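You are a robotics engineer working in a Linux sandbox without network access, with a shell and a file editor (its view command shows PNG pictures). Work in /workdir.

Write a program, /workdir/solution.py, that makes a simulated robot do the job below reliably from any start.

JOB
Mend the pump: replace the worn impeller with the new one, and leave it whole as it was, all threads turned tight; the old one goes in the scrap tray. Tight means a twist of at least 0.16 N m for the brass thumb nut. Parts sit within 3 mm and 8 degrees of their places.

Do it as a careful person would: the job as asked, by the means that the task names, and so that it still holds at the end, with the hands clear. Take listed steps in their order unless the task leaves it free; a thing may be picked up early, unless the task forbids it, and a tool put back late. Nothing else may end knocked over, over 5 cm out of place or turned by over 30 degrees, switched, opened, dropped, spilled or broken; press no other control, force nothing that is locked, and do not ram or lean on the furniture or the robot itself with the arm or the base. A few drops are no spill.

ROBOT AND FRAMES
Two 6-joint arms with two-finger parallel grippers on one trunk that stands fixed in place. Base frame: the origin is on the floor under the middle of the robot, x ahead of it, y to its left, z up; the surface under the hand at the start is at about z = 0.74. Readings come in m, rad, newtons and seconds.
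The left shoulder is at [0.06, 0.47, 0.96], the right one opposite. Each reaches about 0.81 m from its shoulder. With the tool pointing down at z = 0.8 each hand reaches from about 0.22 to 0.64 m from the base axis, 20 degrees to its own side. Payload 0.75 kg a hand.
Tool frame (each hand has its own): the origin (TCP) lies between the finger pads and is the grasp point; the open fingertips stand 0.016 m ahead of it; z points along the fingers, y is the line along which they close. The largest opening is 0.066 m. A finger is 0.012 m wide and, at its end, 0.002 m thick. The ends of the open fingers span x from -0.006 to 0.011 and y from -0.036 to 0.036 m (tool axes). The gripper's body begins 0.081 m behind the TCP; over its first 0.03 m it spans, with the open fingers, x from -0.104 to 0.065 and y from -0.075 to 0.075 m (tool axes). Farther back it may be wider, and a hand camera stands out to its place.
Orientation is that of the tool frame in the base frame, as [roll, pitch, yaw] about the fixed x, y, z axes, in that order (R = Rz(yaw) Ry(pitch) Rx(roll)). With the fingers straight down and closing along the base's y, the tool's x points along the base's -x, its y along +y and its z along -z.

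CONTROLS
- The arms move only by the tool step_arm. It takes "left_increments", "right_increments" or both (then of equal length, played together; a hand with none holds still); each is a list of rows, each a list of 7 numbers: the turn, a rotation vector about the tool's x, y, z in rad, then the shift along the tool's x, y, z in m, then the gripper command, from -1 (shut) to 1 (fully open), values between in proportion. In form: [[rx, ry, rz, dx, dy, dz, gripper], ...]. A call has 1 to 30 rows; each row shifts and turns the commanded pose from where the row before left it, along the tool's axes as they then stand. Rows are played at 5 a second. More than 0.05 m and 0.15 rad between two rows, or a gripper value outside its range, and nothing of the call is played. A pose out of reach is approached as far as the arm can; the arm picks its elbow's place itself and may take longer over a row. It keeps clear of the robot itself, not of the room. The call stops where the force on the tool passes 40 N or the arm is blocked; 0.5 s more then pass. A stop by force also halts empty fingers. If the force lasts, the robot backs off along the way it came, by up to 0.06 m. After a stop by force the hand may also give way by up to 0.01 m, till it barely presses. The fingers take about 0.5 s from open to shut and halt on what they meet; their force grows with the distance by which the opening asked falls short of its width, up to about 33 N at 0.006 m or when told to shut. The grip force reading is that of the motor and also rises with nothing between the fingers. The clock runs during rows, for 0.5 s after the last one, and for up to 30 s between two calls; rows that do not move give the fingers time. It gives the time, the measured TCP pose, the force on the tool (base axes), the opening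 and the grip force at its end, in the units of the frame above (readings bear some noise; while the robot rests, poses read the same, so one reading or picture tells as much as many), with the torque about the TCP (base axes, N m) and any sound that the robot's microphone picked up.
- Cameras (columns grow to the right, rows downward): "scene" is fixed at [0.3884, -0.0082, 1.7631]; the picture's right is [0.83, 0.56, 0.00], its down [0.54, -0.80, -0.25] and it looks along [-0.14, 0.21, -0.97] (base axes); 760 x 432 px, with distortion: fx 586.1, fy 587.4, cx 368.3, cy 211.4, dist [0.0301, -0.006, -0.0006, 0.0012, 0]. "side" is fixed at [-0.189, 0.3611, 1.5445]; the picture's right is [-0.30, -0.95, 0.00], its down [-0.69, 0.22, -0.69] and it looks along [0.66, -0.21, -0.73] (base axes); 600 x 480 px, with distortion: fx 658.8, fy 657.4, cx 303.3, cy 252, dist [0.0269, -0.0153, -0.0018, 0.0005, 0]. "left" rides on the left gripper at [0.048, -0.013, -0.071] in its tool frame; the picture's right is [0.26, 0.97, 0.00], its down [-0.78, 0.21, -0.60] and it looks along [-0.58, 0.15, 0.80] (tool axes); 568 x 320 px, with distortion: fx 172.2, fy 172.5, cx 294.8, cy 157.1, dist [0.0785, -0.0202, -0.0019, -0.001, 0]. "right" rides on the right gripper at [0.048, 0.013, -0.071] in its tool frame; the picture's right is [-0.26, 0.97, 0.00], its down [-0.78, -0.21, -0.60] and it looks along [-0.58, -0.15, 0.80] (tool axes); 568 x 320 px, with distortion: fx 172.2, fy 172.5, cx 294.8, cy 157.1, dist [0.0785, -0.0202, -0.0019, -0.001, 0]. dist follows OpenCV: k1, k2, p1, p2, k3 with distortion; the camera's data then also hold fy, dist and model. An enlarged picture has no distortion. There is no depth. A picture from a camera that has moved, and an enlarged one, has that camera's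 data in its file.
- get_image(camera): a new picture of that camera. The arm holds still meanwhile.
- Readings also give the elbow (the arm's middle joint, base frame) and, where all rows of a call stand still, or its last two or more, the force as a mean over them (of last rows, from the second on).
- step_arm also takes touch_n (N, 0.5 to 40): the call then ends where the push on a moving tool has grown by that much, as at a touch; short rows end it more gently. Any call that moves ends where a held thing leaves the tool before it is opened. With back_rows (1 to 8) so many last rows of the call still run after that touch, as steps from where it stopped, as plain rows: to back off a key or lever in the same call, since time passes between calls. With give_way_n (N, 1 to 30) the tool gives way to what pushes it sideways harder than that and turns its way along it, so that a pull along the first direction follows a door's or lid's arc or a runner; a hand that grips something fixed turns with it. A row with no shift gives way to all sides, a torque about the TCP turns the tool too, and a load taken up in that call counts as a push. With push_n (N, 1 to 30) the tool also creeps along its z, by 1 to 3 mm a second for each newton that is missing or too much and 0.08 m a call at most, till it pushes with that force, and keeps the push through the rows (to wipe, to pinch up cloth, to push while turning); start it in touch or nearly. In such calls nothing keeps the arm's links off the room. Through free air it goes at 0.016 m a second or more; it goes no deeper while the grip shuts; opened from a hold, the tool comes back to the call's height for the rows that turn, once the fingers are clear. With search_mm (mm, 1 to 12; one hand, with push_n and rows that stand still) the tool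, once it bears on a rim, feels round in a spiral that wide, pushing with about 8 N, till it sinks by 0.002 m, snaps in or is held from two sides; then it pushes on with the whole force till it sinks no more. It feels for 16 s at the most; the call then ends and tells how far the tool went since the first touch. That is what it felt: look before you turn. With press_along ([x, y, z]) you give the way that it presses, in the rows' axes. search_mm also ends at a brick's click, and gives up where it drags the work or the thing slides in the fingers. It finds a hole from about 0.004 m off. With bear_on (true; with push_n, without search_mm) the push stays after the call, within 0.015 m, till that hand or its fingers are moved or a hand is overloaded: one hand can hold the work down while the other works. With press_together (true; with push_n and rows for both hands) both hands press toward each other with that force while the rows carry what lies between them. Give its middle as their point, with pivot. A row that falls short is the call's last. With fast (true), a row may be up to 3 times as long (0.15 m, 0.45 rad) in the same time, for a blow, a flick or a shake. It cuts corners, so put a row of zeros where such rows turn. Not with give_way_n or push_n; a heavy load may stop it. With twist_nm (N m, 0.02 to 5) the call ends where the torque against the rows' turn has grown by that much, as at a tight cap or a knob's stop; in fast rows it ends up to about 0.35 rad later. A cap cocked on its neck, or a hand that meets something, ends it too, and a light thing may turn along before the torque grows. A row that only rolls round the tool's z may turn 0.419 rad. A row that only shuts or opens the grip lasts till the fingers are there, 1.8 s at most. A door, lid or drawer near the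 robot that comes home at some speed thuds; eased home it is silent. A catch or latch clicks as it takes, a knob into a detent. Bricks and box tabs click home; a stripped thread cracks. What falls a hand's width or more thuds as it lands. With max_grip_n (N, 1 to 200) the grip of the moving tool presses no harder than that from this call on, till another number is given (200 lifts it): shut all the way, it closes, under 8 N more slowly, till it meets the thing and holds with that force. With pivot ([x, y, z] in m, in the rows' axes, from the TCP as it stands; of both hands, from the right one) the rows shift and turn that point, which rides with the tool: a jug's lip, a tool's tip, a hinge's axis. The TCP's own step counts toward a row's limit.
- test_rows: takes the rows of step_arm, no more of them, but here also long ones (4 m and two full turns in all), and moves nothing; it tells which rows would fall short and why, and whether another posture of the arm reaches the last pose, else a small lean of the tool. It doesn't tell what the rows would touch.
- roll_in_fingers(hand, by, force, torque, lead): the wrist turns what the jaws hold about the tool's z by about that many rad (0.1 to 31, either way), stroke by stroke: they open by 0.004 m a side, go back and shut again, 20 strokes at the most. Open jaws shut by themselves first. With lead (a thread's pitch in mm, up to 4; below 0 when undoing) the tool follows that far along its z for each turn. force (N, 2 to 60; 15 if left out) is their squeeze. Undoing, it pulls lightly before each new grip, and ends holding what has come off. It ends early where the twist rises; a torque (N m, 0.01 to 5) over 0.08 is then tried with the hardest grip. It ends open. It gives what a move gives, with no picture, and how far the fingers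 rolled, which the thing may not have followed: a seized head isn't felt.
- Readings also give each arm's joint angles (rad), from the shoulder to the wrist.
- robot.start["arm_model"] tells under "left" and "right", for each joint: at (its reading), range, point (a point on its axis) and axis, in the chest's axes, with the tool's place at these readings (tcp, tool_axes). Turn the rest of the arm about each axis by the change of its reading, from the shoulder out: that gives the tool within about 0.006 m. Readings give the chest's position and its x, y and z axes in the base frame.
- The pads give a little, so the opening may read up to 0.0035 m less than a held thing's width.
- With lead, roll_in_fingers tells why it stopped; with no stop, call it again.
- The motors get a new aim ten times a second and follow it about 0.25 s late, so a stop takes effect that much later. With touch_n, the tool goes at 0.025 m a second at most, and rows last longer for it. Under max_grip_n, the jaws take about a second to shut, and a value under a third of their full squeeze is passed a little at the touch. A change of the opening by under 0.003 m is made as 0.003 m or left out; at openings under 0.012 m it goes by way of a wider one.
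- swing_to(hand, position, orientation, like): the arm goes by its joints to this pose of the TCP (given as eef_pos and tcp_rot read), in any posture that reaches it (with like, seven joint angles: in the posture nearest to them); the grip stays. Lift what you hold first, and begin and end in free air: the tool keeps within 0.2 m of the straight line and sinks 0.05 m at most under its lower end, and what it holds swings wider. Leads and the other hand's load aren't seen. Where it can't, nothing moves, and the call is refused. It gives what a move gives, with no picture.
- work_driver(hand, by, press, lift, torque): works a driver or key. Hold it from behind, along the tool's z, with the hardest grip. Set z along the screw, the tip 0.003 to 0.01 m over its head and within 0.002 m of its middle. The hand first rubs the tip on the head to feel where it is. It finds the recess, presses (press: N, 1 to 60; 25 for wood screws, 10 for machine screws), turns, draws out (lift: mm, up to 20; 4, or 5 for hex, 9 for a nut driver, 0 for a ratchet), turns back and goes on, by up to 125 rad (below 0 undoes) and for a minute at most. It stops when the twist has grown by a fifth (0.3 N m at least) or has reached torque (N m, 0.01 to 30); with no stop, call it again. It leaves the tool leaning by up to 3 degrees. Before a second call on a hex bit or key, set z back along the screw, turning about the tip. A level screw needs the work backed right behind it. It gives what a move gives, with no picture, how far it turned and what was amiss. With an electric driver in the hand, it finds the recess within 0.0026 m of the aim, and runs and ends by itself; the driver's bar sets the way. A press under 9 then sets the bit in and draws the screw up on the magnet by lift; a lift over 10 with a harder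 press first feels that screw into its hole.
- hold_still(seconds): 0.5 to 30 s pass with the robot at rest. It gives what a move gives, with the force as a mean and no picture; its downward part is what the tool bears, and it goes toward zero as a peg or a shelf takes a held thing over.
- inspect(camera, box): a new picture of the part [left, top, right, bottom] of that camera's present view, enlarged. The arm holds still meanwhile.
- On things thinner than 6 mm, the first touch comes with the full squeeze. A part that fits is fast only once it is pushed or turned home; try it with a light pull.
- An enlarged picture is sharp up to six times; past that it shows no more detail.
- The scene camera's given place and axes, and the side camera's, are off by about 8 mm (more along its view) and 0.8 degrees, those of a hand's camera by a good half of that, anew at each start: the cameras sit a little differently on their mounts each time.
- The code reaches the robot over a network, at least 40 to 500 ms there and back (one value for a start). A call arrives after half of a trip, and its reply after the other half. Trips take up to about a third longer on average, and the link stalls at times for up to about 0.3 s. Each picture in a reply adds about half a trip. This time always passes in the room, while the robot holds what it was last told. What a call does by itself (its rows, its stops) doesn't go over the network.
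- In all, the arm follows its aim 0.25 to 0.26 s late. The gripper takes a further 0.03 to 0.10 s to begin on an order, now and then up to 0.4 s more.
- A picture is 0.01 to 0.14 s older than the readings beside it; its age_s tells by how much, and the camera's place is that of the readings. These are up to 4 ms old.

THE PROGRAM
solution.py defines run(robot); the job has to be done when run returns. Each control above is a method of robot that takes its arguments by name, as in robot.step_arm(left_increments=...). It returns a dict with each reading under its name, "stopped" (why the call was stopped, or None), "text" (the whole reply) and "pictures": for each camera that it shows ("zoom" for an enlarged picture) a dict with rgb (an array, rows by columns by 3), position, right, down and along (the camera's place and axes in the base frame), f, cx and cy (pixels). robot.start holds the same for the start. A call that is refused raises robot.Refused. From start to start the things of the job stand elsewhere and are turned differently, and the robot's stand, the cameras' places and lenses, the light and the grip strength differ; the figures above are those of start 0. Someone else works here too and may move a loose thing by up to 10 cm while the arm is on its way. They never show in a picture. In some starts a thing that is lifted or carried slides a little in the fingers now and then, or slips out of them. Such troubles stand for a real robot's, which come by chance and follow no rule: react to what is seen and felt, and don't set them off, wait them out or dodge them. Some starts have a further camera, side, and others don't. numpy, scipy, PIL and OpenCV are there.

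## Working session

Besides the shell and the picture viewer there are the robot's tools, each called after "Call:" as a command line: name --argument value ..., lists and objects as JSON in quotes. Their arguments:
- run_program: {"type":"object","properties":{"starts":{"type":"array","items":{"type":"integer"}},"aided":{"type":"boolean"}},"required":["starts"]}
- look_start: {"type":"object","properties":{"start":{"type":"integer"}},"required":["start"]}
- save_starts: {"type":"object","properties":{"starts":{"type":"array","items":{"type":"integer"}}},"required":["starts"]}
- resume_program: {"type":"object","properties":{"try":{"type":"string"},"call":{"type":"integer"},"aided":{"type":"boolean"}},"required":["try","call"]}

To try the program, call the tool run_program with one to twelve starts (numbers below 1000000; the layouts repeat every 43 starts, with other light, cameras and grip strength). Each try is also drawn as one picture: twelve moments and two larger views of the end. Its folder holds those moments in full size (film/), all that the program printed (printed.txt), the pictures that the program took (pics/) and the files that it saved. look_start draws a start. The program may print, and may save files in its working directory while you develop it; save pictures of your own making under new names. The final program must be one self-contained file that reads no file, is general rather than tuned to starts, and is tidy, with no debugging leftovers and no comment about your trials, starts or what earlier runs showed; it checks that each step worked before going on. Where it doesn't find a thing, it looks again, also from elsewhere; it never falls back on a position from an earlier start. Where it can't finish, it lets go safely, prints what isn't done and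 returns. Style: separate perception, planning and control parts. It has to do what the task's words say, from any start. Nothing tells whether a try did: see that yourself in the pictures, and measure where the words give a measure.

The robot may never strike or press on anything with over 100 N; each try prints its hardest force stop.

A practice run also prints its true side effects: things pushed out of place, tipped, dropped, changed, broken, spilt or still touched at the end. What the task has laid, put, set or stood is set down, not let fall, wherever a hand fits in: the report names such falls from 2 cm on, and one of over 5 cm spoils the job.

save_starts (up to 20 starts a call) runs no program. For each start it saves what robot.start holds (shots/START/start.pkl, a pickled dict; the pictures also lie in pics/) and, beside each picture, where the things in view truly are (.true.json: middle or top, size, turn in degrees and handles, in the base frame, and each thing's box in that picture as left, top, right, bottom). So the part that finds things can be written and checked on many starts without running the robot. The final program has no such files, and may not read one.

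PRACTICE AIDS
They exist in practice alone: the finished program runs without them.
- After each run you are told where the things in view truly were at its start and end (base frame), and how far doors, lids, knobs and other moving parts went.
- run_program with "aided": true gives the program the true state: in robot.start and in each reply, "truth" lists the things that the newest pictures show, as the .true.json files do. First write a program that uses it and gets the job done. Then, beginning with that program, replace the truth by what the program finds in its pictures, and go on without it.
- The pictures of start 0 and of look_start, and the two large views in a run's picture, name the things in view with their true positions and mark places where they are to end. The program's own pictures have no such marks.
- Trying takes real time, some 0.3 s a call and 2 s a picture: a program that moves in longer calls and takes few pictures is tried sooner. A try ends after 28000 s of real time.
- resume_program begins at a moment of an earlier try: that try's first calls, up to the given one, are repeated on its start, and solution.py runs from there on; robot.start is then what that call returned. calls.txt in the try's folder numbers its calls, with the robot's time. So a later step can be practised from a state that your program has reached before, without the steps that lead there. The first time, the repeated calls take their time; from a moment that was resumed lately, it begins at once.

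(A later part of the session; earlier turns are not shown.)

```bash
            if plan and (tried > 60 or bound > plan.cost - 0.2):
                break
            plan = cheapest([plan, relay(spot, cost, obstacles)])
        return plan

    def righting(self, nut):
        """A grasp of a fallen nut that tips it toward upright, or at least takes it to a better place; or None."""
        pose = raised(nut.pose, max(TABLE_LEVEL - nut.bottom(nut.pose), 0))
        head, foot = apply(pose, UP * nut.HEAD_LEVEL), -pose[:3, 2]
        head[2] = max(head[2], nut.bottom(pose) + 10 * MM)
        pinches = [(head, YAWS, nut.grip_width)]
        if foot[2] < 0.7:
            along = heading_of(foot) + np.array([0, np.pi])
            pinches = [(head, along, nut.grip_width), (nut.middle(pose), along + np.pi / 2, nut.height)]
        plans = []
        for (point, yaws, width), arm in itertools.product(pinches, self.arms):
            obstacles = self.obstacles(arm, nut)
            for lean in TIPPING_LEANS:
                tools = np.array([pinch_at(point, lean, yaw) for yaw in yaws])
                for tool, cost in zip(tools, grip_costs(arm, tools, width, obstacles) + lean_cost(lean)):
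                    plans += [Carry(cost + onward, arm, inverse(pose) @ tool, width, False, None)
                              for onward, _ in stances(nut, inverse(tool) @ pose)[:1]]
        return cheapest(plans)

    def landing(self, arm, poses, extra=0.0):
        """Of these poses for the held part, the one that the arm reaches best, or None."""
        costs = grip_costs(arm, np.asarray(poses) @ inverse(arm.hold), arm.width, self.obstacles(arm)) + extra
        return poses[costs.argmin()] if np.isfinite(costs.min()) else None

    def any_spot(self, arm):
        """A pose on the table for the held part, or None. A nut that can't stand yet is put where it can be tipped."""
        spots, costs = self.spots(arm.load)
        if len(spots) == 0:
            return None
        turns = np.array([pose_of(rotation=rot_z(yaw)) for yaw in YAWS[::2]])
        spots, costs = (spots[:, None] @ turns).reshape(-1, 4, 4), np.repeat(costs, len(turns))
        for _, stance in stances(arm.load, arm.hold)[:4]:
            onward = 0.0
            if not stands(stance):
                tools = spots @ pinch_at(mm(-10, 0, 12), 40 * DEG, 0)
                onward = np.min([grip_costs(hand, tools, arm.width, self.obstacles(hand)) for hand in self.arms], axis=0)
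            pose = self.landing(arm, spots @ stance, costs + np.minimum(onward, 20))
            if pose is not None:
                return pose
        return None

    def stroke(self, nut):
        """The arm, lean and range of headings that turn a nut best, a whole number of its flats wide; or None."""
        tools, strokes = pose_of(apply(self.world.pump, nut.seat[:3, 3])) @ grasps_of(nut), []
        for arm in self.arms:
            costs = grip_costs(arm, tools, nut.grip_width, self.obstacles(arm, nut), spare_spin=False)
            spins = arm.calibration.joints(tools)[..., 5]
            for lean, first, steps in itertools.product(np.flatnonzero(LEANS >= 0), range(len(YAWS)), range(3, 22, 3)):
                window = (first + np.arange(steps + 1)) % len(YAWS)
                if np.abs(np.diff(spins[lean, window])).max() < 1:
                    cost = costs[lean, window].max() + lean_cost(LEANS[lean]) + len(YAWS) / steps
                    strokes.append(Stroke(cost, arm, LEANS[lean], YAWS[first], YAWS[first] + steps * YAWS[1]))
        return cheapest(strokes)

    def outlooks(self, arm, target, distances, count, room):
        """Poses from which the hand's camera sees a place: the easiest first, then as unlike as can be."""
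        tools = np.array([pose_of(target, tool_axes(lean, yaw)) @ pose_of([0.3 * distance, 0, -distance])
                          for distance in distances for lean in np.arange(0, 46, 9) * DEG for yaw in YAWS])
        costs, joints = strain(arm, tools)
        away = np.linalg.norm(tools[:, :3, 3] - target, axis=1)
        costs += (joints[:, 5] / 2.2) ** 4 + (1 + tools[:, 2, 2]) * 8 + (away - away.min()) / 0.03
        costs[clearance(self.obstacles(arm), tools, FULL_OPENING, room) < room] = np.inf
        if not np.isfinite(costs.min()):
            return []
        chosen = [costs.argmin()]
        while len(chosen) < count:
            gaps = np.linalg.norm((joints[:, None] - joints[chosen]) * [3, 3, 2, 2, 2, 1], axis=2).min(axis=1)
            chosen.append(np.argmax(gaps - 0.15 * costs))
        return list(tools[chosen])

    def route(self, arm, goal, room):
        """Joint positions that rise, sweep over and come down, as low as leaves this much room; or None."""
        start, joints, obstacles = arm.pose, arm.calibration.joints, self.obstacles(arm)
        load = np.zeros((0, 3)) if arm.load is None else apply(arm.hold, arm.load.corners[::3])
        ends = [(pose, ceiling(arm, pose)) for pose in (start, goal)]
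        for arch in (0, 0.15, 0.3, 0.5):
            for level in np.arange(min(start[2, 3], goal[2, 3]), 1.12, 0.015):
                up, over = [raised(pose, max(min(level, highest) - pose[2, 3], 0)) for pose, highest in ends]
                way = np.vstack([joints(up), sweep(joints(up), joints(over))])
                way += np.outer(np.sin(np.linspace(0, np.pi, len(way))), [0, -arch, 0, 0, arch, 0])
                if arch and not can_pass(arm, way[1:-1]).all():
                    break
                tools = np.array([arm.calibration.tool(place) for place in way])
                if clearance(obstacles, tools, max(arm.opening, arm.asked_opening), room, load).min() >= room:
                    rise = arm.calibration.line(start, up) + [way[0]] if up[2, 3] > start[2, 3] else []
                    fall = [way[-1]] * 2 + arm.calibration.line(over, goal) if over[2, 3] > goal[2, 3] else []
                    return rise + list(way) + fall
        return None
E
python - <<'E'
def sub(path,a,b):
    s=open(path).read(); assert s.count(a)==1,(path,a,s.count(a)); open(path,'w').write(s.replace(a,b))
p='/workdir/src/arm.py'
sub(p,'''    """Poses are true poses of the tool; joints are as the motors report them, aim as they are commanded."""
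''','''    """Poses are true poses of the tool; joints are as the motors report them, aim as they are commanded.

    load is the part in the fingers, hold its pose in the tool's frame, width what the fingers are made ready for.
    """
''')
sub(p,'''        self.load = self.hold = None
        self.pairs = []
''','''        self.load = self.hold = None
        self.width = FULL_OPENING - FINGER_PLAY
        self.setbacks, self.pairs = [], []
''')
sub(p,'''not self.grips(self.load):''','''not self.grips():''')
sub(p,'''        self.asked_opening, self.load = opening, None
        self.play([self.aim] * 2)
''','''        self.asked_opening = opening
        self.play([self.aim] * 2)

    def make_ready(self, width):
        self.width = width
        self.open(width + FINGER_PLAY)
''')
sub(p,'''    def grips(self, part):
        return abs(self.opening - part.grip_width) < 3.5 * MM
''','''    def grips(self):
        return abs(self.opening - self.width) < 3.5 * MM

    def take(self, part):
        """Count a part as held; the pads have centred it between them."""
        self.load, self.hold, part.pose = part, inverse(self.pose) @ part.pose, None
        self.hold[1, 3] -= part.middle(self.hold)[1]

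    def let_go(self):
        if self.load is not None:
            self.load.pose, self.load = levelled(self.pose @ self.hold), None
        self.make_ready(self.width)
''')
sub(p,'''        shares = np.linspace(0, 1, int(abs(angle) / 0.135) + 2)[1:]
        return [self.calibration.joints(pose_of(centre + UP * rise * share, rot_z(angle * share)) @ shifted(start, -centre))
                for share in shares]
''','''        shares, offset = np.linspace(0, 1, int(abs(angle) / 0.135) + 2)[1:], shifted(start, -centre)
        return [self.calibration.joints(pose_of(centre + UP * rise * share, rot_z(angle * share)) @ offset)
                for share in shares]
''')
E
cat > src/job.py <<'E'
from arm import *

# ---------------------------------------------------------------------------
# Control: getting about. One arm works while the other one waits.
# ---------------------------------------------------------------------------

HOVER = 45 * MM


class Pilot:
    def __init__(self, planner):
        self.planner, self.arms = planner, list(planner.arms)
        self.active = self.bound_for = None

    def clear_the_view(self):
        """Take both hands from where they start, high over the table, to where they wait."""
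        for arm in self.arms:
            arm.go(sweep(arm.joints, arm.chain.inverse(stowed(arm))))

    def travel(self, arm, goal, room=20 * MM):
        if self.active not in (None, arm):
            self.stow()
        self.active, self.bound_for = arm, goal
        path = self.planner.route(arm, goal, room) or self.planner.route(arm, goal, room / 2)
        if path is None:
            raise Mishap("there is no clear way")
        arm.go(path)

    def hover(self, arm, tool):
        self.travel(arm, raised(tool, HOVER))

    def stow(self):
        if self.active is not None:
            self.travel(self.active, stowed(self.active))
            self.active = None

    def viewpoints(self, target, distances, count, room=25 * MM, arms=None):
        """Take the hands, one after the other, to places from which they see the target; yields the arm at each."""
        for arm in sorted(arms or self.planner.arms, key=lambda arm: arm is not self.active):
            for tool in self.planner.outlooks(arm, target, distances, count, room):
                try:
                    self.travel(arm, tool, room)
                except Mishap:
                    self.back_off()
                else:
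                    yield arm

    def back_off(self):
        """After a mishap: note where it was, free the fingers unless they carry something, and draw straight up."""
        arm = self.active
        if arm is None:
            return
        arm.setbacks.append(arm.calibration.joints(self.bound_for))
        arm.relax()
        if arm.load is not None and not arm.grips():
            arm.load.missing = True
        if arm.load is None or arm.load.missing:
            arm.let_go()
        rise = min(30 * MM, ceiling(arm, arm.pose) - arm.pose[2, 3])
        arm.follow(arm.calibration.line(arm.pose, raised(arm.pose, rise), 0.008), free=False)


# ---------------------------------------------------------------------------
# Control: looking, to get to know the scene and the arms and to find things
# ---------------------------------------------------------------------------


class Scout:
    def __init__(self, pilot, cameras):
        self.pilot, self.cameras = pilot, cameras
        self.planner, self.world = pilot.planner, pilot.planner.world

    def survey(self):
        world = self.world
        self.pilot.clear_the_view()
        self.survey_pump()
        for thing, camera in itertools.product((world.leaflet, world.tray, world.new), self.cameras):
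            if thing.pose is None:
                fit = seek(camera, world, thing, world.table[:3, 3], 0.5)
                thing.pose = fit and levelled(fit.pose)
        maps = [map_table(camera.look(), world.table[:3, 3]) for camera in self.cameras]
        world.cells, world.room = maps[0][0], np.max([room for _, room in maps], axis=0)

    def survey_pump(self):
        """Find the pump, and put right the given places of the fixed cameras by it."""
        anchored = []
        for camera in self.cameras * 2:
            seen = None if camera in anchored else find_pump(camera, self.world, 0.06 if anchored else 0.42)
            if seen is not None:
                if not anchored:
                    self.world.place_pump(seen[:2, 3], yaw_of(seen))
                camera.correction = self.world.pump @ inverse(seen) @ camera.correction
                anchored.append(camera)
        if not anchored:
            raise Mishap("the pump is not to be seen")
        self.cameras = anchored

    def calibrate_arms(self):
        calibrated = [arm for arm in self.pilot.arms if self.calibrate(arm)]
        if not calibrated:
            raise Mishap("neither hand's camera sees the pump")
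        self.planner.arms = calibrated
        for thing in (self.world.tray, self.world.new):
            thing.missing = thing.pose is None

    def calibrate(self, arm):
        """Find the camera's place on the hand from the fingers, then the arm's errors from views of the pump."""
        pump = self.world.pump[:3, 3]
        self.find_mount(arm)
        afar = self.pilot.viewpoints(pump, (0.17, 0.2, 0.24), 3, 45 * MM, [arm])
        if not any(self.sight_pump(arm, 45 * MM) for _ in afar):
            return False
        for _ in self.pilot.viewpoints(pump, (0.12, 0.15, 0.19), 6, 30 * MM, [arm]):
            self.sight_pump(arm, 25 * MM)
        return len(arm.calibration.sightings) > 3

    @staticmethod
    def find_mount(arm):
        views, shapes = [], []
        for opening in mm(20, 44, 66):
            arm.open(opening)
            views.append(arm.look(apply(arm.pose, mm((0, -52, 15), (0, 52, 15), (15, 0, -15), (-10, 0, 20)))))
            views[-1].pose, views[-1].blinds = np.eye(4), []
            shapes.append(finger_shape(arm.opening))
        fit = fit_shape(views, shapes, inverse(arm.read_mount), [4 * MM] * 3 + [0.6 * DEG] * 3, 24)
        if fit.support > GOOD_SUPPORT:
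            arm.calibration.set_mount(inverse(fit.pose))

    def sight_pump(self, arm, reach):
        pump = self.world.pump
        view = arm.look(ball(pump[:3, 3] + UP * 0.01, 0.06 + reach))
        fit = best([fit_near(view, self.world.landmark(), [pump], [8 * MM] * 3 + [4 * DEG] * 3, reach)], SURE_SUPPORT)
        if fit:
            arm.calibration.add_sighting(view.joints, pump, inverse(view.pose) @ fit.pose, fit.information)
        return fit is not None

    def look_at_shaft(self):
        for arm in self.pilot.viewpoints(self.world.pump[:3, 3], (0.09, 0.13), 2):
            shaft = measure_shaft(arm, self.world)
            if shaft is not None:
                self.world.shaft = shaft
                return
        raise Mishap("the bare shaft is not to be seen")

    def locate(self, arm, thing, reach=0.0, turn=0.0):
        """Measure a thing anew with the hand's camera."""
        fit = measure(arm, self.world, thing, thing.pose, reach, turn)
        if fit is None:
            thing.missing = True
            raise Mishap(f"the {thing.name} is not where it was")
        thing.pose = thing.aligned(levelled(fit.pose), thing.pose)

    def find(self, thing):
        fit = next(filter(None, self.glances(thing)), None)
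        if fit is None:
            raise Impasse(f"the {thing.name} is not to be found")
        thing.pose, thing.missing = levelled(fit.pose), False

    def glances(self, thing):
        """Look for a thing on its peg, then on the table round its last place, then farther off: a fit or None each."""
        world = self.world
        if world.on_pump(thing.pose):
            seat = apply(world.pump, thing.seat[:3, 3])
            guess = pose_of(seat + UP * 9 * MM, rot_z(yaw_of(thing.pose)))
            for arm in self.pilot.viewpoints(thing.middle(guess), (0.07, 0.1, 0.13), 2):
                yield measure(arm, world, thing, guess, 13 * MM, 10 * DEG, UPRIGHT)
        last = world.table[:3, 3] if thing.pose is None else np.r_[thing.pose[:2, 3], TABLE_LEVEL]
        for places in ([last], [last + polar(0.25, heading) for heading in YAWS[::4]]):
            self.pilot.stow()
            for place, camera in itertools.product(places, self.cameras):
                yield seek(camera, world, thing, place, 0.15)
            for place in places:
                for arm in self.pilot.viewpoints(place, (0.16, 0.2, 0.24), 1):
                    yield seek(arm, world, thing, place, 0.15)


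# ---------------------------------------------------------------------------
# Control: picking up and putting down
# ---------------------------------------------------------------------------

CONTACT_FORCE = 13.0


class Carrier:
    def __init__(self, scout):
        self.scout, self.pilot, self.planner, self.world = scout, scout.pilot, scout.planner, scout.world

    def bring(self, part, park=False):
        """Bring a part to its goal, by way of the table if need be; or just park it on the table."""
        for _ in range(8):
            if not self.world.on_pump(part.pose) if park else self.planner.is_home(part):
                return
            fallen = isinstance(part, Nut) and not stands(part.pose)
            carry = self.planner.righting(part) if fallen else self.planner.carry(part, park)
            if carry is None:
                part.missing = True
                raise Mishap(f"the {part.name} is out of reach")
            if self.pick(part, carry):
                self.deliver(carry)
        raise Mishap(f"the {part.name} does not get to its place")

    def pick(self, part, carry):
        """Grip a part and lift it; False if it doesn't stand as the plan took it to."""
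        arm, believed = carry.arm, part.pose
        arm.make_ready(carry.width)
        self.pilot.hover(arm, part.pose @ carry.grasp)
        self.scout.locate(arm, part, 18 * MM, np.pi)
        if not is_near(believed, part.pose, 8 * MM, 8 * DEG):
            return False
        self.come_down(arm, part, carry.grasp)
        self.grip(arm, part)
        arm.take(part)
        start = arm.pose
        stopped = arm.follow(arm.calibration.line(start, raised(start, 12 * MM), 4 * MM), free=False)
        if stopped or not arm.grips() or arm.pose[2, 3] < start[2, 3] + 5 * MM:
            part.missing = True
            raise Mishap(f"the {part.name} did not come along")
        arm.move(raised(start, 35 * MM), 0.008, free=False)
        self.check_hold(arm)
        return True

    def come_down(self, arm, part, grasp):
        """From above a part, bring the open fingers round it."""
        for height, tolerance in ((18 * MM, 1.2 * MM), (0, 0.7 * MM)):
            tool = raised(part.pose @ grasp, height)
            arm.move(tool, 0.02 if height else 0.005)
            if arm.upthrust > CONTACT_FORCE + 5:
                raise Mishap("the fingers met something")
            arm.settle(tool, tolerance, 1.5 * tolerance)
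        self.scout.locate(arm, part)
        if not is_near(arm.pose, part.pose @ grasp, 1.5 * MM, np.pi):
            arm.settle(part.pose @ grasp, 0.7 * MM)

    @staticmethod
    def grip(arm, part):
        arm.shut()
        if not arm.grips():
            part.missing = True
            raise Mishap(f"the fingers missed the {part.name}")

    def check_hold(self, arm):
        hold = measure_hold(arm, self.world)
        if hold is not None:
            arm.hold = hold

    def deliver(self, carry):
        """Take the held part where the plan says; if it has come to sit in the fingers so that this fails, put it by."""
        arm, part, pose = carry.arm, carry.arm.load, None
        if carry.direct:
            goal, ways = self.planner.goal_of(part)
            pose = self.planner.landing(arm, [turned(goal, turn) for turn in YAWS[::len(YAWS) // ways]])
        elif carry.spot is not None:
            pose = self.planner.landing(arm, [turned(carry.spot, turn) for turn in YAWS[[0, 1, -1]]])
        if pose is None:
            self.put_by(arm)
        elif not carry.direct:
            self.set_down(arm, pose)
        elif part is self.world.worn:
            self.lay_in_tray(arm, pose)
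        else:
            self.slide_on(arm, pose)

    def put_by(self, arm):
        self.check_hold(arm)
        pose = self.planner.any_spot(arm)
        if pose is None:
            raise Mishap(f"there is no room for the {arm.load.name}")
        self.set_down(arm, pose)

    def lay_in_tray(self, arm, pose):
        self.pilot.travel(arm, raised(pose, 75 * MM) @ inverse(arm.hold))
        self.scout.locate(arm, self.world.tray, 18 * MM, 10 * DEG)
        goal, _ = self.planner.goal_of(arm.load)
        self.set_down(arm, pose_of(goal[:3, 3], pose[:3, :3]))

    def set_down(self, arm, pose):
        self.pilot.travel(arm, raised(pose, 30 * MM) @ inverse(arm.hold))
        self.check_hold(arm)
        tool = raised(pose, 7 * MM) @ inverse(arm.hold)
        arm.move(tool, 0.008)
        arm.settle(tool, 2 * MM, 2 * MM)
        if self.lower(arm, pose) > 5 * MM:
            raise Mishap("something is in the way")
        self.release(arm, arm.load)

    def slide_on(self, arm, pose):
        """Line the held part up over its peg by the hand's camera, and slide it down."""
        world, part, pump = self.world, arm.load, self.world.pump
        seat = inverse(pump) @ pose
        above = raised(seat, part.peg_top + 2 * MM - seat[2, 3])
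        self.pilot.travel(arm, raised(pump @ above, 22 * MM) @ inverse(arm.hold))
        self.check_hold(arm)
        arm.move(raised(pump @ above, 3 * MM) @ inverse(arm.hold), 0.008)
        for _ in range(3):
            for _ in range(3):
                arm.settle(pump @ above @ inverse(arm.hold), 0.4 * MM, 0.8 * MM)
                self.check_hold(arm)
                seen = measure_pump(arm, world)
                pump = pump if seen is None else seen
                miss = twist_between(pump @ above, arm.pose @ arm.hold)
                if length(miss[:2]) < 0.45 * MM and length(miss[3:]) < 1.2 * DEG:
                    break
            if self.lower(arm, pump @ seat) < 3 * MM:
                self.release(arm, part)
                return
            arm.move(raised(pump @ above, 1 * MM) @ inverse(arm.hold), 0.005, free=False)
        raise Mishap(f"the {part.name} does not slide on")

    @staticmethod
    def lower(arm, pose):
        """Lower the held part until something bears it; how far above this pose it then is."""
        tool = pose @ inverse(arm.hold)
        for height in np.arange(arm.pose[2, 3] - tool[2, 3] - 2 * MM, -5 * MM, -2 * MM):
            arm.move(raised(tool, height), free=False)
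            if arm.upthrust > CONTACT_FORCE:
                break
        return arm.pose[2, 3] - tool[2, 3]

    def release(self, arm, part):
        """Let go of a part where it is, draw back, and see how it stands."""
        arm.relax()
        arm.let_go()
        arm.move(raised(arm.pose, 35 * MM), 0.008)
        self.scout.locate(arm, part, 6 * MM if stands(part.pose) else 18 * MM)


# ---------------------------------------------------------------------------
# Control: turning the nuts, in strokes round their axes
# ---------------------------------------------------------------------------

PITCH = 1.25 * MM
FLAT = 45 * DEG
SEATED_TWIST, TIGHT_TWIST, AMPLE_TWIST = 0.15, 0.28, 0.38
LOOK_EVERY = 10.0


class Turner:
    def __init__(self, carrier):
        self.carrier, self.scout, self.pilot = carrier, carrier.scout, carrier.pilot
        self.planner, self.world = carrier.planner, carrier.world

    def rise_of(self, nut):
        return (inverse(self.world.pump @ nut.seat) @ nut.pose)[2, 3]

    def reach(self, nut, way):
        """Bring the open fingers round a nut, at the start of a stroke that turns it this way."""
        stroke = self.planner.stroke(nut)
        if stroke is None:
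            raise Impasse(f"the {nut.name} is out of reach")
        nut.pose = pose_of(nut.pose[:3, 3])
        grasp = grasp_of(nut, stroke.lean, stroke.low if way > 0 else stroke.high)
        stroke.arm.make_ready(nut.grip_width)
        self.pilot.hover(stroke.arm, nut.pose @ grasp)
        self.scout.locate(stroke.arm, nut, 6 * MM)
        self.carrier.come_down(stroke.arm, nut, grasp)
        return stroke

    @staticmethod
    def swing_open(stroke, nut, heading, to):
        """Let go of the nut and swing the open fingers to another heading."""
        arm = stroke.arm
        arm.relax()
        arm.let_go()
        arm.go(arm.arc(nut.pose @ grasp_of(nut, stroke.lean, heading), nut.pose[:3, 3], to - heading))
        arm.settle(nut.pose @ grasp_of(nut, stroke.lean, to), 0.9 * MM, 1.2 * MM)

    def feel_flats(self, stroke, nut, way):
        """Grip a nut at three headings; the openings tell at which one near the stroke's start its flats lie."""
        start = heading = stroke.low if way > 0 else stroke.high
        turns, widths = np.arange(3) * FLAT / 3, []
        for turn in turns:
            if turn:
                self.swing_open(stroke, nut, heading, start + way * turn)
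            self.carrier.grip(stroke.arm, nut)
            heading = start + way * turn
            widths.append(stroke.arm.opening)
        flats = start + way * ((np.angle(-np.dot(widths, np.exp(8j * turns))) / 8 + 0.1) % FLAT - 0.1)
        self.swing_open(stroke, nut, heading, flats)
        return flats

    def unscrew(self, nut):
        """Undo a nut till it should rest loose on its stud; at least by a turn and a half."""
        stroke = self.reach(nut, 1)
        arm, begin = stroke.arm, self.feel_flats(stroke, nut, 1)
        nut.turns_on_stud, unseen = max(nut.turns_on_stud, 1.5), 0.0
        while True:
            self.carrier.grip(arm, nut)
            angle = stroke.high - begin
            rise = np.clip(LOOSE_RISE - self.rise_of(nut), 0, PITCH * angle / (2 * np.pi))
            arm.go(arm.arc(arm.pose, nut.pose[:3, 3], angle, rise), free=False)
            nut.pose, begin, unseen = raised(nut.pose, rise), stroke.low, unseen + angle
            nut.turns_on_stud -= angle / (2 * np.pi)
            if nut.turns_on_stud <= 0:
                break
            self.swing_open(stroke, nut, stroke.high, stroke.low)
            if unseen > LOOK_EVERY:
                self.scout.locate(arm, nut)
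                unseen = 0.0
        self.carrier.release(arm, nut)

    def run_down(self, nut):
        """Turn a nut down its stud till it resists."""
        stroke = self.reach(nut, -1)
        arm, angle = stroke.arm, stroke.high - stroke.low
        turned_by = unseen = 0.0
        while turned_by < 9 * 2 * np.pi:
            self.carrier.grip(arm, nut)
            start, sink = arm.pose, np.clip(self.rise_of(nut), 0, PITCH * angle / (2 * np.pi))
            stopped = arm.follow(arm.arc(start, nut.pose[:3, 3], -angle, -sink), False, twist_nm=SEATED_TWIST)
            gone = (yaw_of(start @ inverse(arm.pose)) + 0.2) % (2 * np.pi) - 0.2 if stopped else angle
            nut.pose = raised(nut.pose, -sink * gone / angle)
            if (stopped or arm.twist > 1.5 * SEATED_TWIST) and self.rise_of(nut) < 2 * MM:
                self.carrier.release(arm, nut)
                return
            self.swing_open(stroke, nut, stroke.high - gone, stroke.high)
            turned_by, unseen = turned_by + max(gone, FLAT), unseen + gone
            if stopped or unseen > LOOK_EVERY:
                self.scout.locate(arm, nut)
                unseen = 0.0
        raise Mishap(f"the {nut.name} does not run down")

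    def tighten(self, nut):
        """Turn a nut on by its flats, in small steps; True once its twist is high enough."""
        stroke = self.reach(nut, -1)
        arm, begin, most = stroke.arm, self.feel_flats(stroke, nut, -1), 0.0
        for _ in range(3):
            self.carrier.grip(arm, nut)
            start, lead, narrowest, before = arm.pose, arm.aim - arm.joints, arm.opening, 0.0
            for heading in np.arange(begin - 0.04, stroke.low - 0.15, -0.04)[:24]:
                arm.play([arm.arc(start, nut.pose[:3, 3], heading - begin)[-1] + lead] * 3)
                most = max(most, (before + arm.twist) / 2 / np.cos(stroke.lean))
                before, narrowest = arm.twist, min(narrowest, arm.opening)
                if most > AMPLE_TWIST or arm.opening > narrowest + 0.7 * MM:
                    break
            if most > TIGHT_TWIST:
                break
            begin = stroke.high + 0.1 - (stroke.high + 0.1 - heading) % FLAT
            self.swing_open(stroke, nut, heading, begin)
        self.carrier.release(arm, nut)
        return most > TIGHT_TWIST and self.rise_of(nut) < 2 * MM


# ---------------------------------------------------------------------------
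# Control: the job. Each step can be taken up again from whatever state a mishap leaves.
# ---------------------------------------------------------------------------

ATTEMPTS = 7


class Job:
    def __init__(self, robot):
        self.robot, self.world = robot, World()
        self.planner = Planner(self.world, [Arm(robot, side) for side in ("left", "right")])
        self.pilot = Pilot(self.planner)
        cameras = [FixedCamera(robot, name) for name in ("scene", "side") if name in robot.start["pictures"]]
        self.scout = Scout(self.pilot, cameras)
        self.carrier = Carrier(self.scout)
        self.turner = Turner(self.carrier)

    def steps(self):
        world, bring = self.world, self.carrier.bring
        return [
            ("look over the table", self.scout.survey),
            ("calibrate the arms", self.scout.calibrate_arms),
            ("choose a place for the cover", self.planner.keep_room_for_cover),
            *[(f"take off the {nut.name}", partial(self.take_off, nut)) for nut in world.nuts],
            ("take off the cover", partial(bring, world.cover, park=True)),
            ("lay the worn impeller in the tray", partial(bring, world.worn)),
            ("look at the shaft", self.scout.look_at_shaft),
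            ("fit the new impeller", partial(bring, world.new)),
            ("fit the cover", partial(bring, world.cover)),
            *[(f"screw on the {nut.name}", partial(self.screw_on, nut)) for nut in world.nuts],
            *[(f"{what} the {nut.name}", partial(self.make_tight, nut))
              for what in ("tighten", "retighten") for nut in world.nuts],
            ("check the tray", self.check_tray),
            ("take the hands clear", self.pilot.stow),
        ]

    def take_off(self, nut):
        if self.world.on_pump(nut.pose):
            self.turner.unscrew(nut)
            self.carrier.bring(nut, park=True)

    def screw_on(self, nut):
        self.carrier.bring(nut)
        self.turner.run_down(nut)

    def make_tight(self, nut):
        if not (self.planner.is_home(nut) and self.turner.tighten(nut)):
            self.screw_on(nut)
            if not self.turner.tighten(nut):
                raise Mishap(f"the {nut.name} does not get tight")

    def check_tray(self):
        for thing in (self.world.tray, self.world.worn):
            self.scout.find(thing)
        self.carrier.bring(self.world.worn)

    def empty_hands(self):
        for arm in self.pilot.arms:
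            if arm.load is not None:
                self.carrier.put_by(arm)

    def insist(self, step):
        """Do a step. After a mishap back off, find what has gone missing, empty the hands and try again."""
        for arm in self.pilot.arms:
            arm.setbacks.clear()
        for _ in range(ATTEMPTS):
            try:
                for thing in self.world.things:
                    if thing.missing:
                        self.scout.find(thing)
                self.empty_hands()
                step()
                return
            except (Mishap, self.robot.Refused) as mishap:
                reason = str(mishap)
                self.pilot.back_off()
        raise Impasse(reason)

    def withdraw(self):
        """Put down whatever is held, and take the hands clear."""
        for action in (self.pilot.back_off, self.empty_hands, self.pilot.back_off, self.pilot.stow):
            with suppress(Mishap, self.robot.Refused):
                action()

    def do(self):
        steps = self.steps()
        while steps:
            try:
                self.insist(steps[0][1])
            except Impasse as impasse:
                self.withdraw()
                print(f"Stopped, because {impasse}. Not done: {'; '.join(name for name, _ in steps)}.")
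                return
            steps.pop(0)
        print("The pump is mended, and the worn impeller lies in the scrap tray.")


def run(robot):
    Job(robot).do()
E
sed -i 's/from functools import cache/from functools import cache, partial/' src/geom.py
cat > tools/debug.py <<'E'
# ---- debugging layer (never part of the final program)
import pickle, time, traceback, functools, os
np.set_printoptions(suppress=True,linewidth=220,precision=3)
LOG=[]; TXT=open('log.txt','w'); DEPTH=[0]; DBG={'calls':0,'m':None,'ck':{},'step':-1}
def say(*a): print(' '*DEPTH[0]+' '.join(str(x) for x in a),file=TXT,flush=True)
def tw(a,b): t=twist_between(a,b); return np.r_[t[:3]*1e3,t[3:]/DEG].round(1)
def brief(x):
    if isinstance(x,Arm): return x.side
    if isinstance(x,Thing): return x.name
    if isinstance(x,FixedCamera): return x.name
    if isinstance(x,Fit): return '%.2f '%x.support+brief(x.pose)
    if isinstance(x,np.ndarray) and x.shape==(4,4): return '[%.1f %.1f %.1f y%.0f t%.1f]'%(*(x[:3,3]*1e3),yaw_of(x if x[2,2]>0 else x@np.diag([-1.,1,-1,1]))/DEG,tilt_of(x)/DEG)
    if isinstance(x,tuple) and hasattr(x,'_fields'): return type(x).__name__+'('+' '.join(brief(v) for v in x)+')'
    if isinstance(x,float): return '%.4g'%x
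    if isinstance(x,(World,View,Job,Pilot,Scout,Carrier,Turner,Planner,list,functools.partial)) or callable(x) or isinstance(x,np.ndarray) and x.size>6: return ''
    return str(x)[:100]
def traced(f,name):
    @functools.wraps(f)
    def g(*a,**k):
        t0=time.process_time(); say('>',name,*[brief(x) for x in a],*[brief(x) for x in k.values()],'#%d'%DBG['calls']); DEPTH[0]+=1
        try: r=f(*a,**k)
        except Exception as e:
            say('!!',name,type(e).__name__,e); raise
        finally: DEPTH[0]-=1
        dt=time.process_time()-t0
        if r is not None or dt>8: say('<',name,brief(r),'%.0fs'%dt if dt>3 else '')
        return r
    return g
for _c in (Pilot,Scout,Carrier,Turner,Job):
    for _n,_f in list(vars(_c).items()):
        if _n.startswith('__') or _n in ('rise_of','hover','grip','check_hold','viewpoints','glances','steps','do','insist','empty_hands'): continue
        if isinstance(_f,staticmethod): setattr(_c,_n,staticmethod(traced(_f.__func__,_n)))
        elif callable(_f): setattr(_c,_n,traced(_f,_n))
for _n in ('carry','stroke','landing','any_spot','righting'): setattr(Planner,_n,traced(getattr(Planner,_n),_n))
for _n in ('seek','find_pump','measure_shaft'): globals()[_n]=traced(globals()[_n],_n)
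_fit_shape=fit_shape
def fit_shape(views,shape,guess,doubt,reach):
    f=_fit_shape(views,shape,guess,doubt,reach); v=views[0]; s=f.searches[0]
    if not hasattr(v,'jpg'): v.jpg=cv2.imencode('.jpg',v.rgb,[1,92])[1]
    name={NUT:'nut',COVER:'cover',IMPELLER:'imp',TRAY:'tray',LEAFLET:'leaf',SHAFT:'shaft'}.get(shape,'pump') if not isinstance(shape,list) else 'fingers'
    LOG.append(dict(tag=name,jpg=v.jpg,focal=v.focal,centre=v.centre,dist=v.dist,pose=v.pose,given=v.given_pose,joints=getattr(v,'joints',None),tool=getattr(v,'tool',None),fit=f.pose,guess=guess,support=f.support,
        px=v.project(apply(f.pose,s.points)).astype(np.float32),hit=s.match(f.pose,1.5)[2].astype(np.float16)))
    say('fit',len(LOG)-1,name,'sup %.2f n %d'%(f.support,f.count),'bore %.2f'%f.support_of('bore') if name=='imp' else '',brief(f.pose),'moved',tw(guess,f.pose))
    return f
_play=Arm.play
def play(a,aims,**o):
    r=_play(a,aims,**o); p=a.reply
    say('.',a.side[0],'#%d'%DBG['calls'],'n%d'%len(aims),brief(a.pose),'s%.3f'%a.chain.stretch(a.joints),'F',np.round(p[a.side+'_ft_force']).astype(int),'Tt %.2f'%a.twist,'w %.1f'%(a.opening*1e3),('STOP '+r) if r else '')
    for l in p['text'].split('\n'):
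        if 'sound' in l or 'hear' in l or 'out of reach' in l: say('SOUND',l)
    return r
Arm.play=play
class Spy:
    def __init__(s,robot): s.r=robot; s.start=robot.start; s.Refused=robot.Refused
    def __getattr__(s,n):
        def f(**k):
            DBG['calls']+=1; r=getattr(s.r,n)(**k)
            for t in [t for t in r.get('truth') or [] if 'centre' in t]:
                key=t['name']; now=(tuple(t['centre']),t.get('yaw'),t.get('tilt'))
                seen=DBG.setdefault('truth',{}).setdefault(key,[])
                if now not in seen[-3 if 'nut' in key else -1:]: seen.append(now); say('truth',key[:14],*now)
            return r
        return f
ARMKEYS=('joints','aim','opening','asked_opening','width','pairs','upthrust','twist'); CALKEYS=('first_mount','mount_doubt','sightings','values')
def snapshot(j):
    w=j.world; side=lambda a:a and a.side
    return pickle.dumps(dict(step=DBG['step'],world={k:getattr(w,k) for k in ('table','pump','shaft','cells','room')},things=[(t.pose,t.missing,getattr(t,'turns_on_stud',0)) for t in w.things],
      arms=[({k:getattr(a,k) for k in ARMKEYS},{k:getattr(a.calibration,k) for k in CALKEYS}) for a in j.pilot.arms],active=side(j.pilot.active),bound=j.pilot.bound_for,usable=[a.side for a in j.planner.arms],
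      cover=j.planner.cover_spot,cams={c.name:c.correction for c in j.scout.cameras}))
def restore(j,d):
    w=j.world; arms={a.side:a for a in j.pilot.arms}; vars(w).update(d['world'])
    for t,(p,m,n) in zip(w.things,d['things']): t.pose,t.missing,t.turns_on_stud=p,m,n
    for a,(x,c) in zip(j.pilot.arms,d['arms']): vars(a).update(x); vars(a.calibration).update(c); a.calibration.set_values(c['values'])
    j.pilot.active=arms.get(d['active']); j.pilot.bound_for=d['bound']; j.planner.arms=[arms[s] for s in d['usable']]; j.planner.cover_spot=d['cover']
    j.scout.cameras=[c for c in j.scout.cameras if c.name in d['cams']]
    for c in j.scout.cameras: c.correction=d['cams'][c.name]
_insist=Job.insist; _steps=Job.steps; _init=Job.__init__
def insist(j,step):
    DBG['step']+=1; DBG['ck'][DBG['calls']]=snapshot(j); say('STEP',DBG['step'],_steps(j)[DBG['step']][0] if DBG['step']<len(_steps(j)) else '','#%d'%DBG['calls']); _insist(j,step)
def init(j,robot):
    DBG['m']=j; _init(j,robot)
    if 'resume' in DBG: restore(j,DBG['resume'])
Job.insist=insist; Job.__init__=init
Job.steps=lambda j: DBG.get('edit',lambda j,s:s)(j,_steps(j)[DBG['step']+1:])
_run=run
def run(robot):
    t0=time.process_time(); spy=Spy(robot)
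    if 'RESUME' in globals():
        spy.start=RESUME['start']; DBG['resume']=RESUME['state']; DBG['step']=RESUME['state']['step']-1; DBG['calls']=RESUME['call']
    try: _run(spy)
    except Exception: say(traceback.format_exc()); print(traceback.format_exc().strip().split('\n')[-1][:150])
    finally:
        m=DBG['m']; print('calls',DBG['calls'],'cpu %.0f'%(time.process_time()-t0))
        st={k:v for k,v in spy.start.items() if k!='pictures'}; st['pictures']={k:{**p,'rgb':np.asarray(p['rgb']).shape} for k,p in spy.start['pictures'].items()}
        pickle.dump(dict(log=LOG,cal={a.side:a.calibration.values for a in m.pilot.arms},ck=DBG['ck'],start=st),open('log.pkl','wb'))
E
cat > tools/resume.py <<'E'
"""resume.py RUN STEP : writes tmp/state.py (append it after tools/debug.py) and prints the call to resume from"""
import sys,pickle,base64,glob,zlib
run=glob.glob('/workdir/runs/*'+sys.argv[1])[-1]; d=pickle.load(open(run+'/log.pkl','rb'))
call,state=[(c,pickle.loads(s)) for c,s in d['ck'].items() if pickle.loads(s)['step']>=int(sys.argv[2])][0]
blob=base64.b64encode(zlib.compress(pickle.dumps(dict(start=d['start'],state=state,call=call))))
open('/workdir/tmp/state.py','w').write('import base64,zlib\nRESUME=pickle.loads(zlib.decompress(base64.b64decode(%r)))\nfor _p in RESUME["start"]["pictures"].values(): _p["rgb"]=np.zeros(_p["rgb"],np.uint8)\n'%blob)
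print(run,'step',state['step'],'call',call)
E
tools/mk.sh tools/debug.py; awk 'length>120' src/*.py; cat tmp/p1.py
```

```text
        """Take the held part where the plan says; if it has come to sit in the fingers so that this fails, put it by."""
                plan = cheapest([plan, Carry(total.min(), arm, grasps.reshape(-1, 4, 4)[total.argmin()], width, True, None)])
                onward = np.min([grip_costs(hand, tools, arm.width, self.obstacles(hand)) for hand in self.arms], axis=0)
import sys,time; sys.path[:0]=['/workdir/src','/workdir/tools']
import pickle
from job import *
from truth import things,start
D=pickle.load(open('tmp/stowed.pkl','rb'))
class R: pass
def sim(s):
    st=start(s); t=things(s); r=R(); r.start=st; arms=[Arm(r,x) for x in ('left','right')]
    yaw=(t['worn impeller']['yaw']+90)*DEG; w=World(pose_of([*t['worn impeller']['centre'][:2],.844],rot_z(yaw)))
    P=lambda k,o=90:pose_of([*t[k]['centre'][:2],.74],rot_z((t[k]['yaw']+o)*DEG))
    w.tray.pose=P('scrap tray'); w.new.pose=P('new impeller')
    if 'spa pump leaflet' in t: w.leaflet.pose=P('spa pump leaflet')
    if s in D:
        v=D[s][0]; v.blinds=[]; w.cells,w.room=map_table(v,w.table[:3,3])
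    else:
        g=np.arange(-27,28)*.016; w.cells=w.table[:3,3]+np.stack(np.meshgrid(g,g,[0]),-1).reshape(-1,3); w.room=w.cells[:,0]-.21
    p=Planner(w,arms); m=Mender.__new__(Mender); m.world=w; out=[]; t0=time.time()
    def lean(c): return round(np.degrees(np.arctan2(c.grasp[2,0]*-1,-c.grasp[2,2])))
    def bring(part,park=False):
        for i in range(3):
            c=p.carry(part,*m.goal_of(part),park)
            if c is None: out.append(part.name[:4]+' NONE'); return
            out.append('%s:%s%d %.1f%s'%(part.name[:1]+part.name[-1],c.arm.side[0],lean(c),c.cost,'' if c.spot is None else '@%d,%d'%tuple(c.spot[:2,3]*100)))
            part.pose=m.goal_of(part)[0] if c.spot is None else c.spot
            if park or c.spot is None: return
    c=p.carry(w.cover,*m.goal_of(w.cover),True); p.kept_free=[(w.cover,c.spot[:3,3])] if c else []
    for n in w.nuts:
        k=p.stroke(n); out.append('S%s%d/%d %.1f'%(k.arm.side[0],round(k.lean/DEG),round((k.high-k.low)/DEG),k.cost) if k else 'S NONE'); n.pose=raised(n.pose,.006); bring(n,True)
    bring(w.cover,True); p.kept_free=[]; bring(w.worn); bring(w.new); bring(w.cover)
    for n in w.nuts: bring(n)
    print(s,' | '.join(out),'%.0fs'%(time.time()-t0),flush=True)
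for s in map(int,sys.argv[1:]): sim(s)
```

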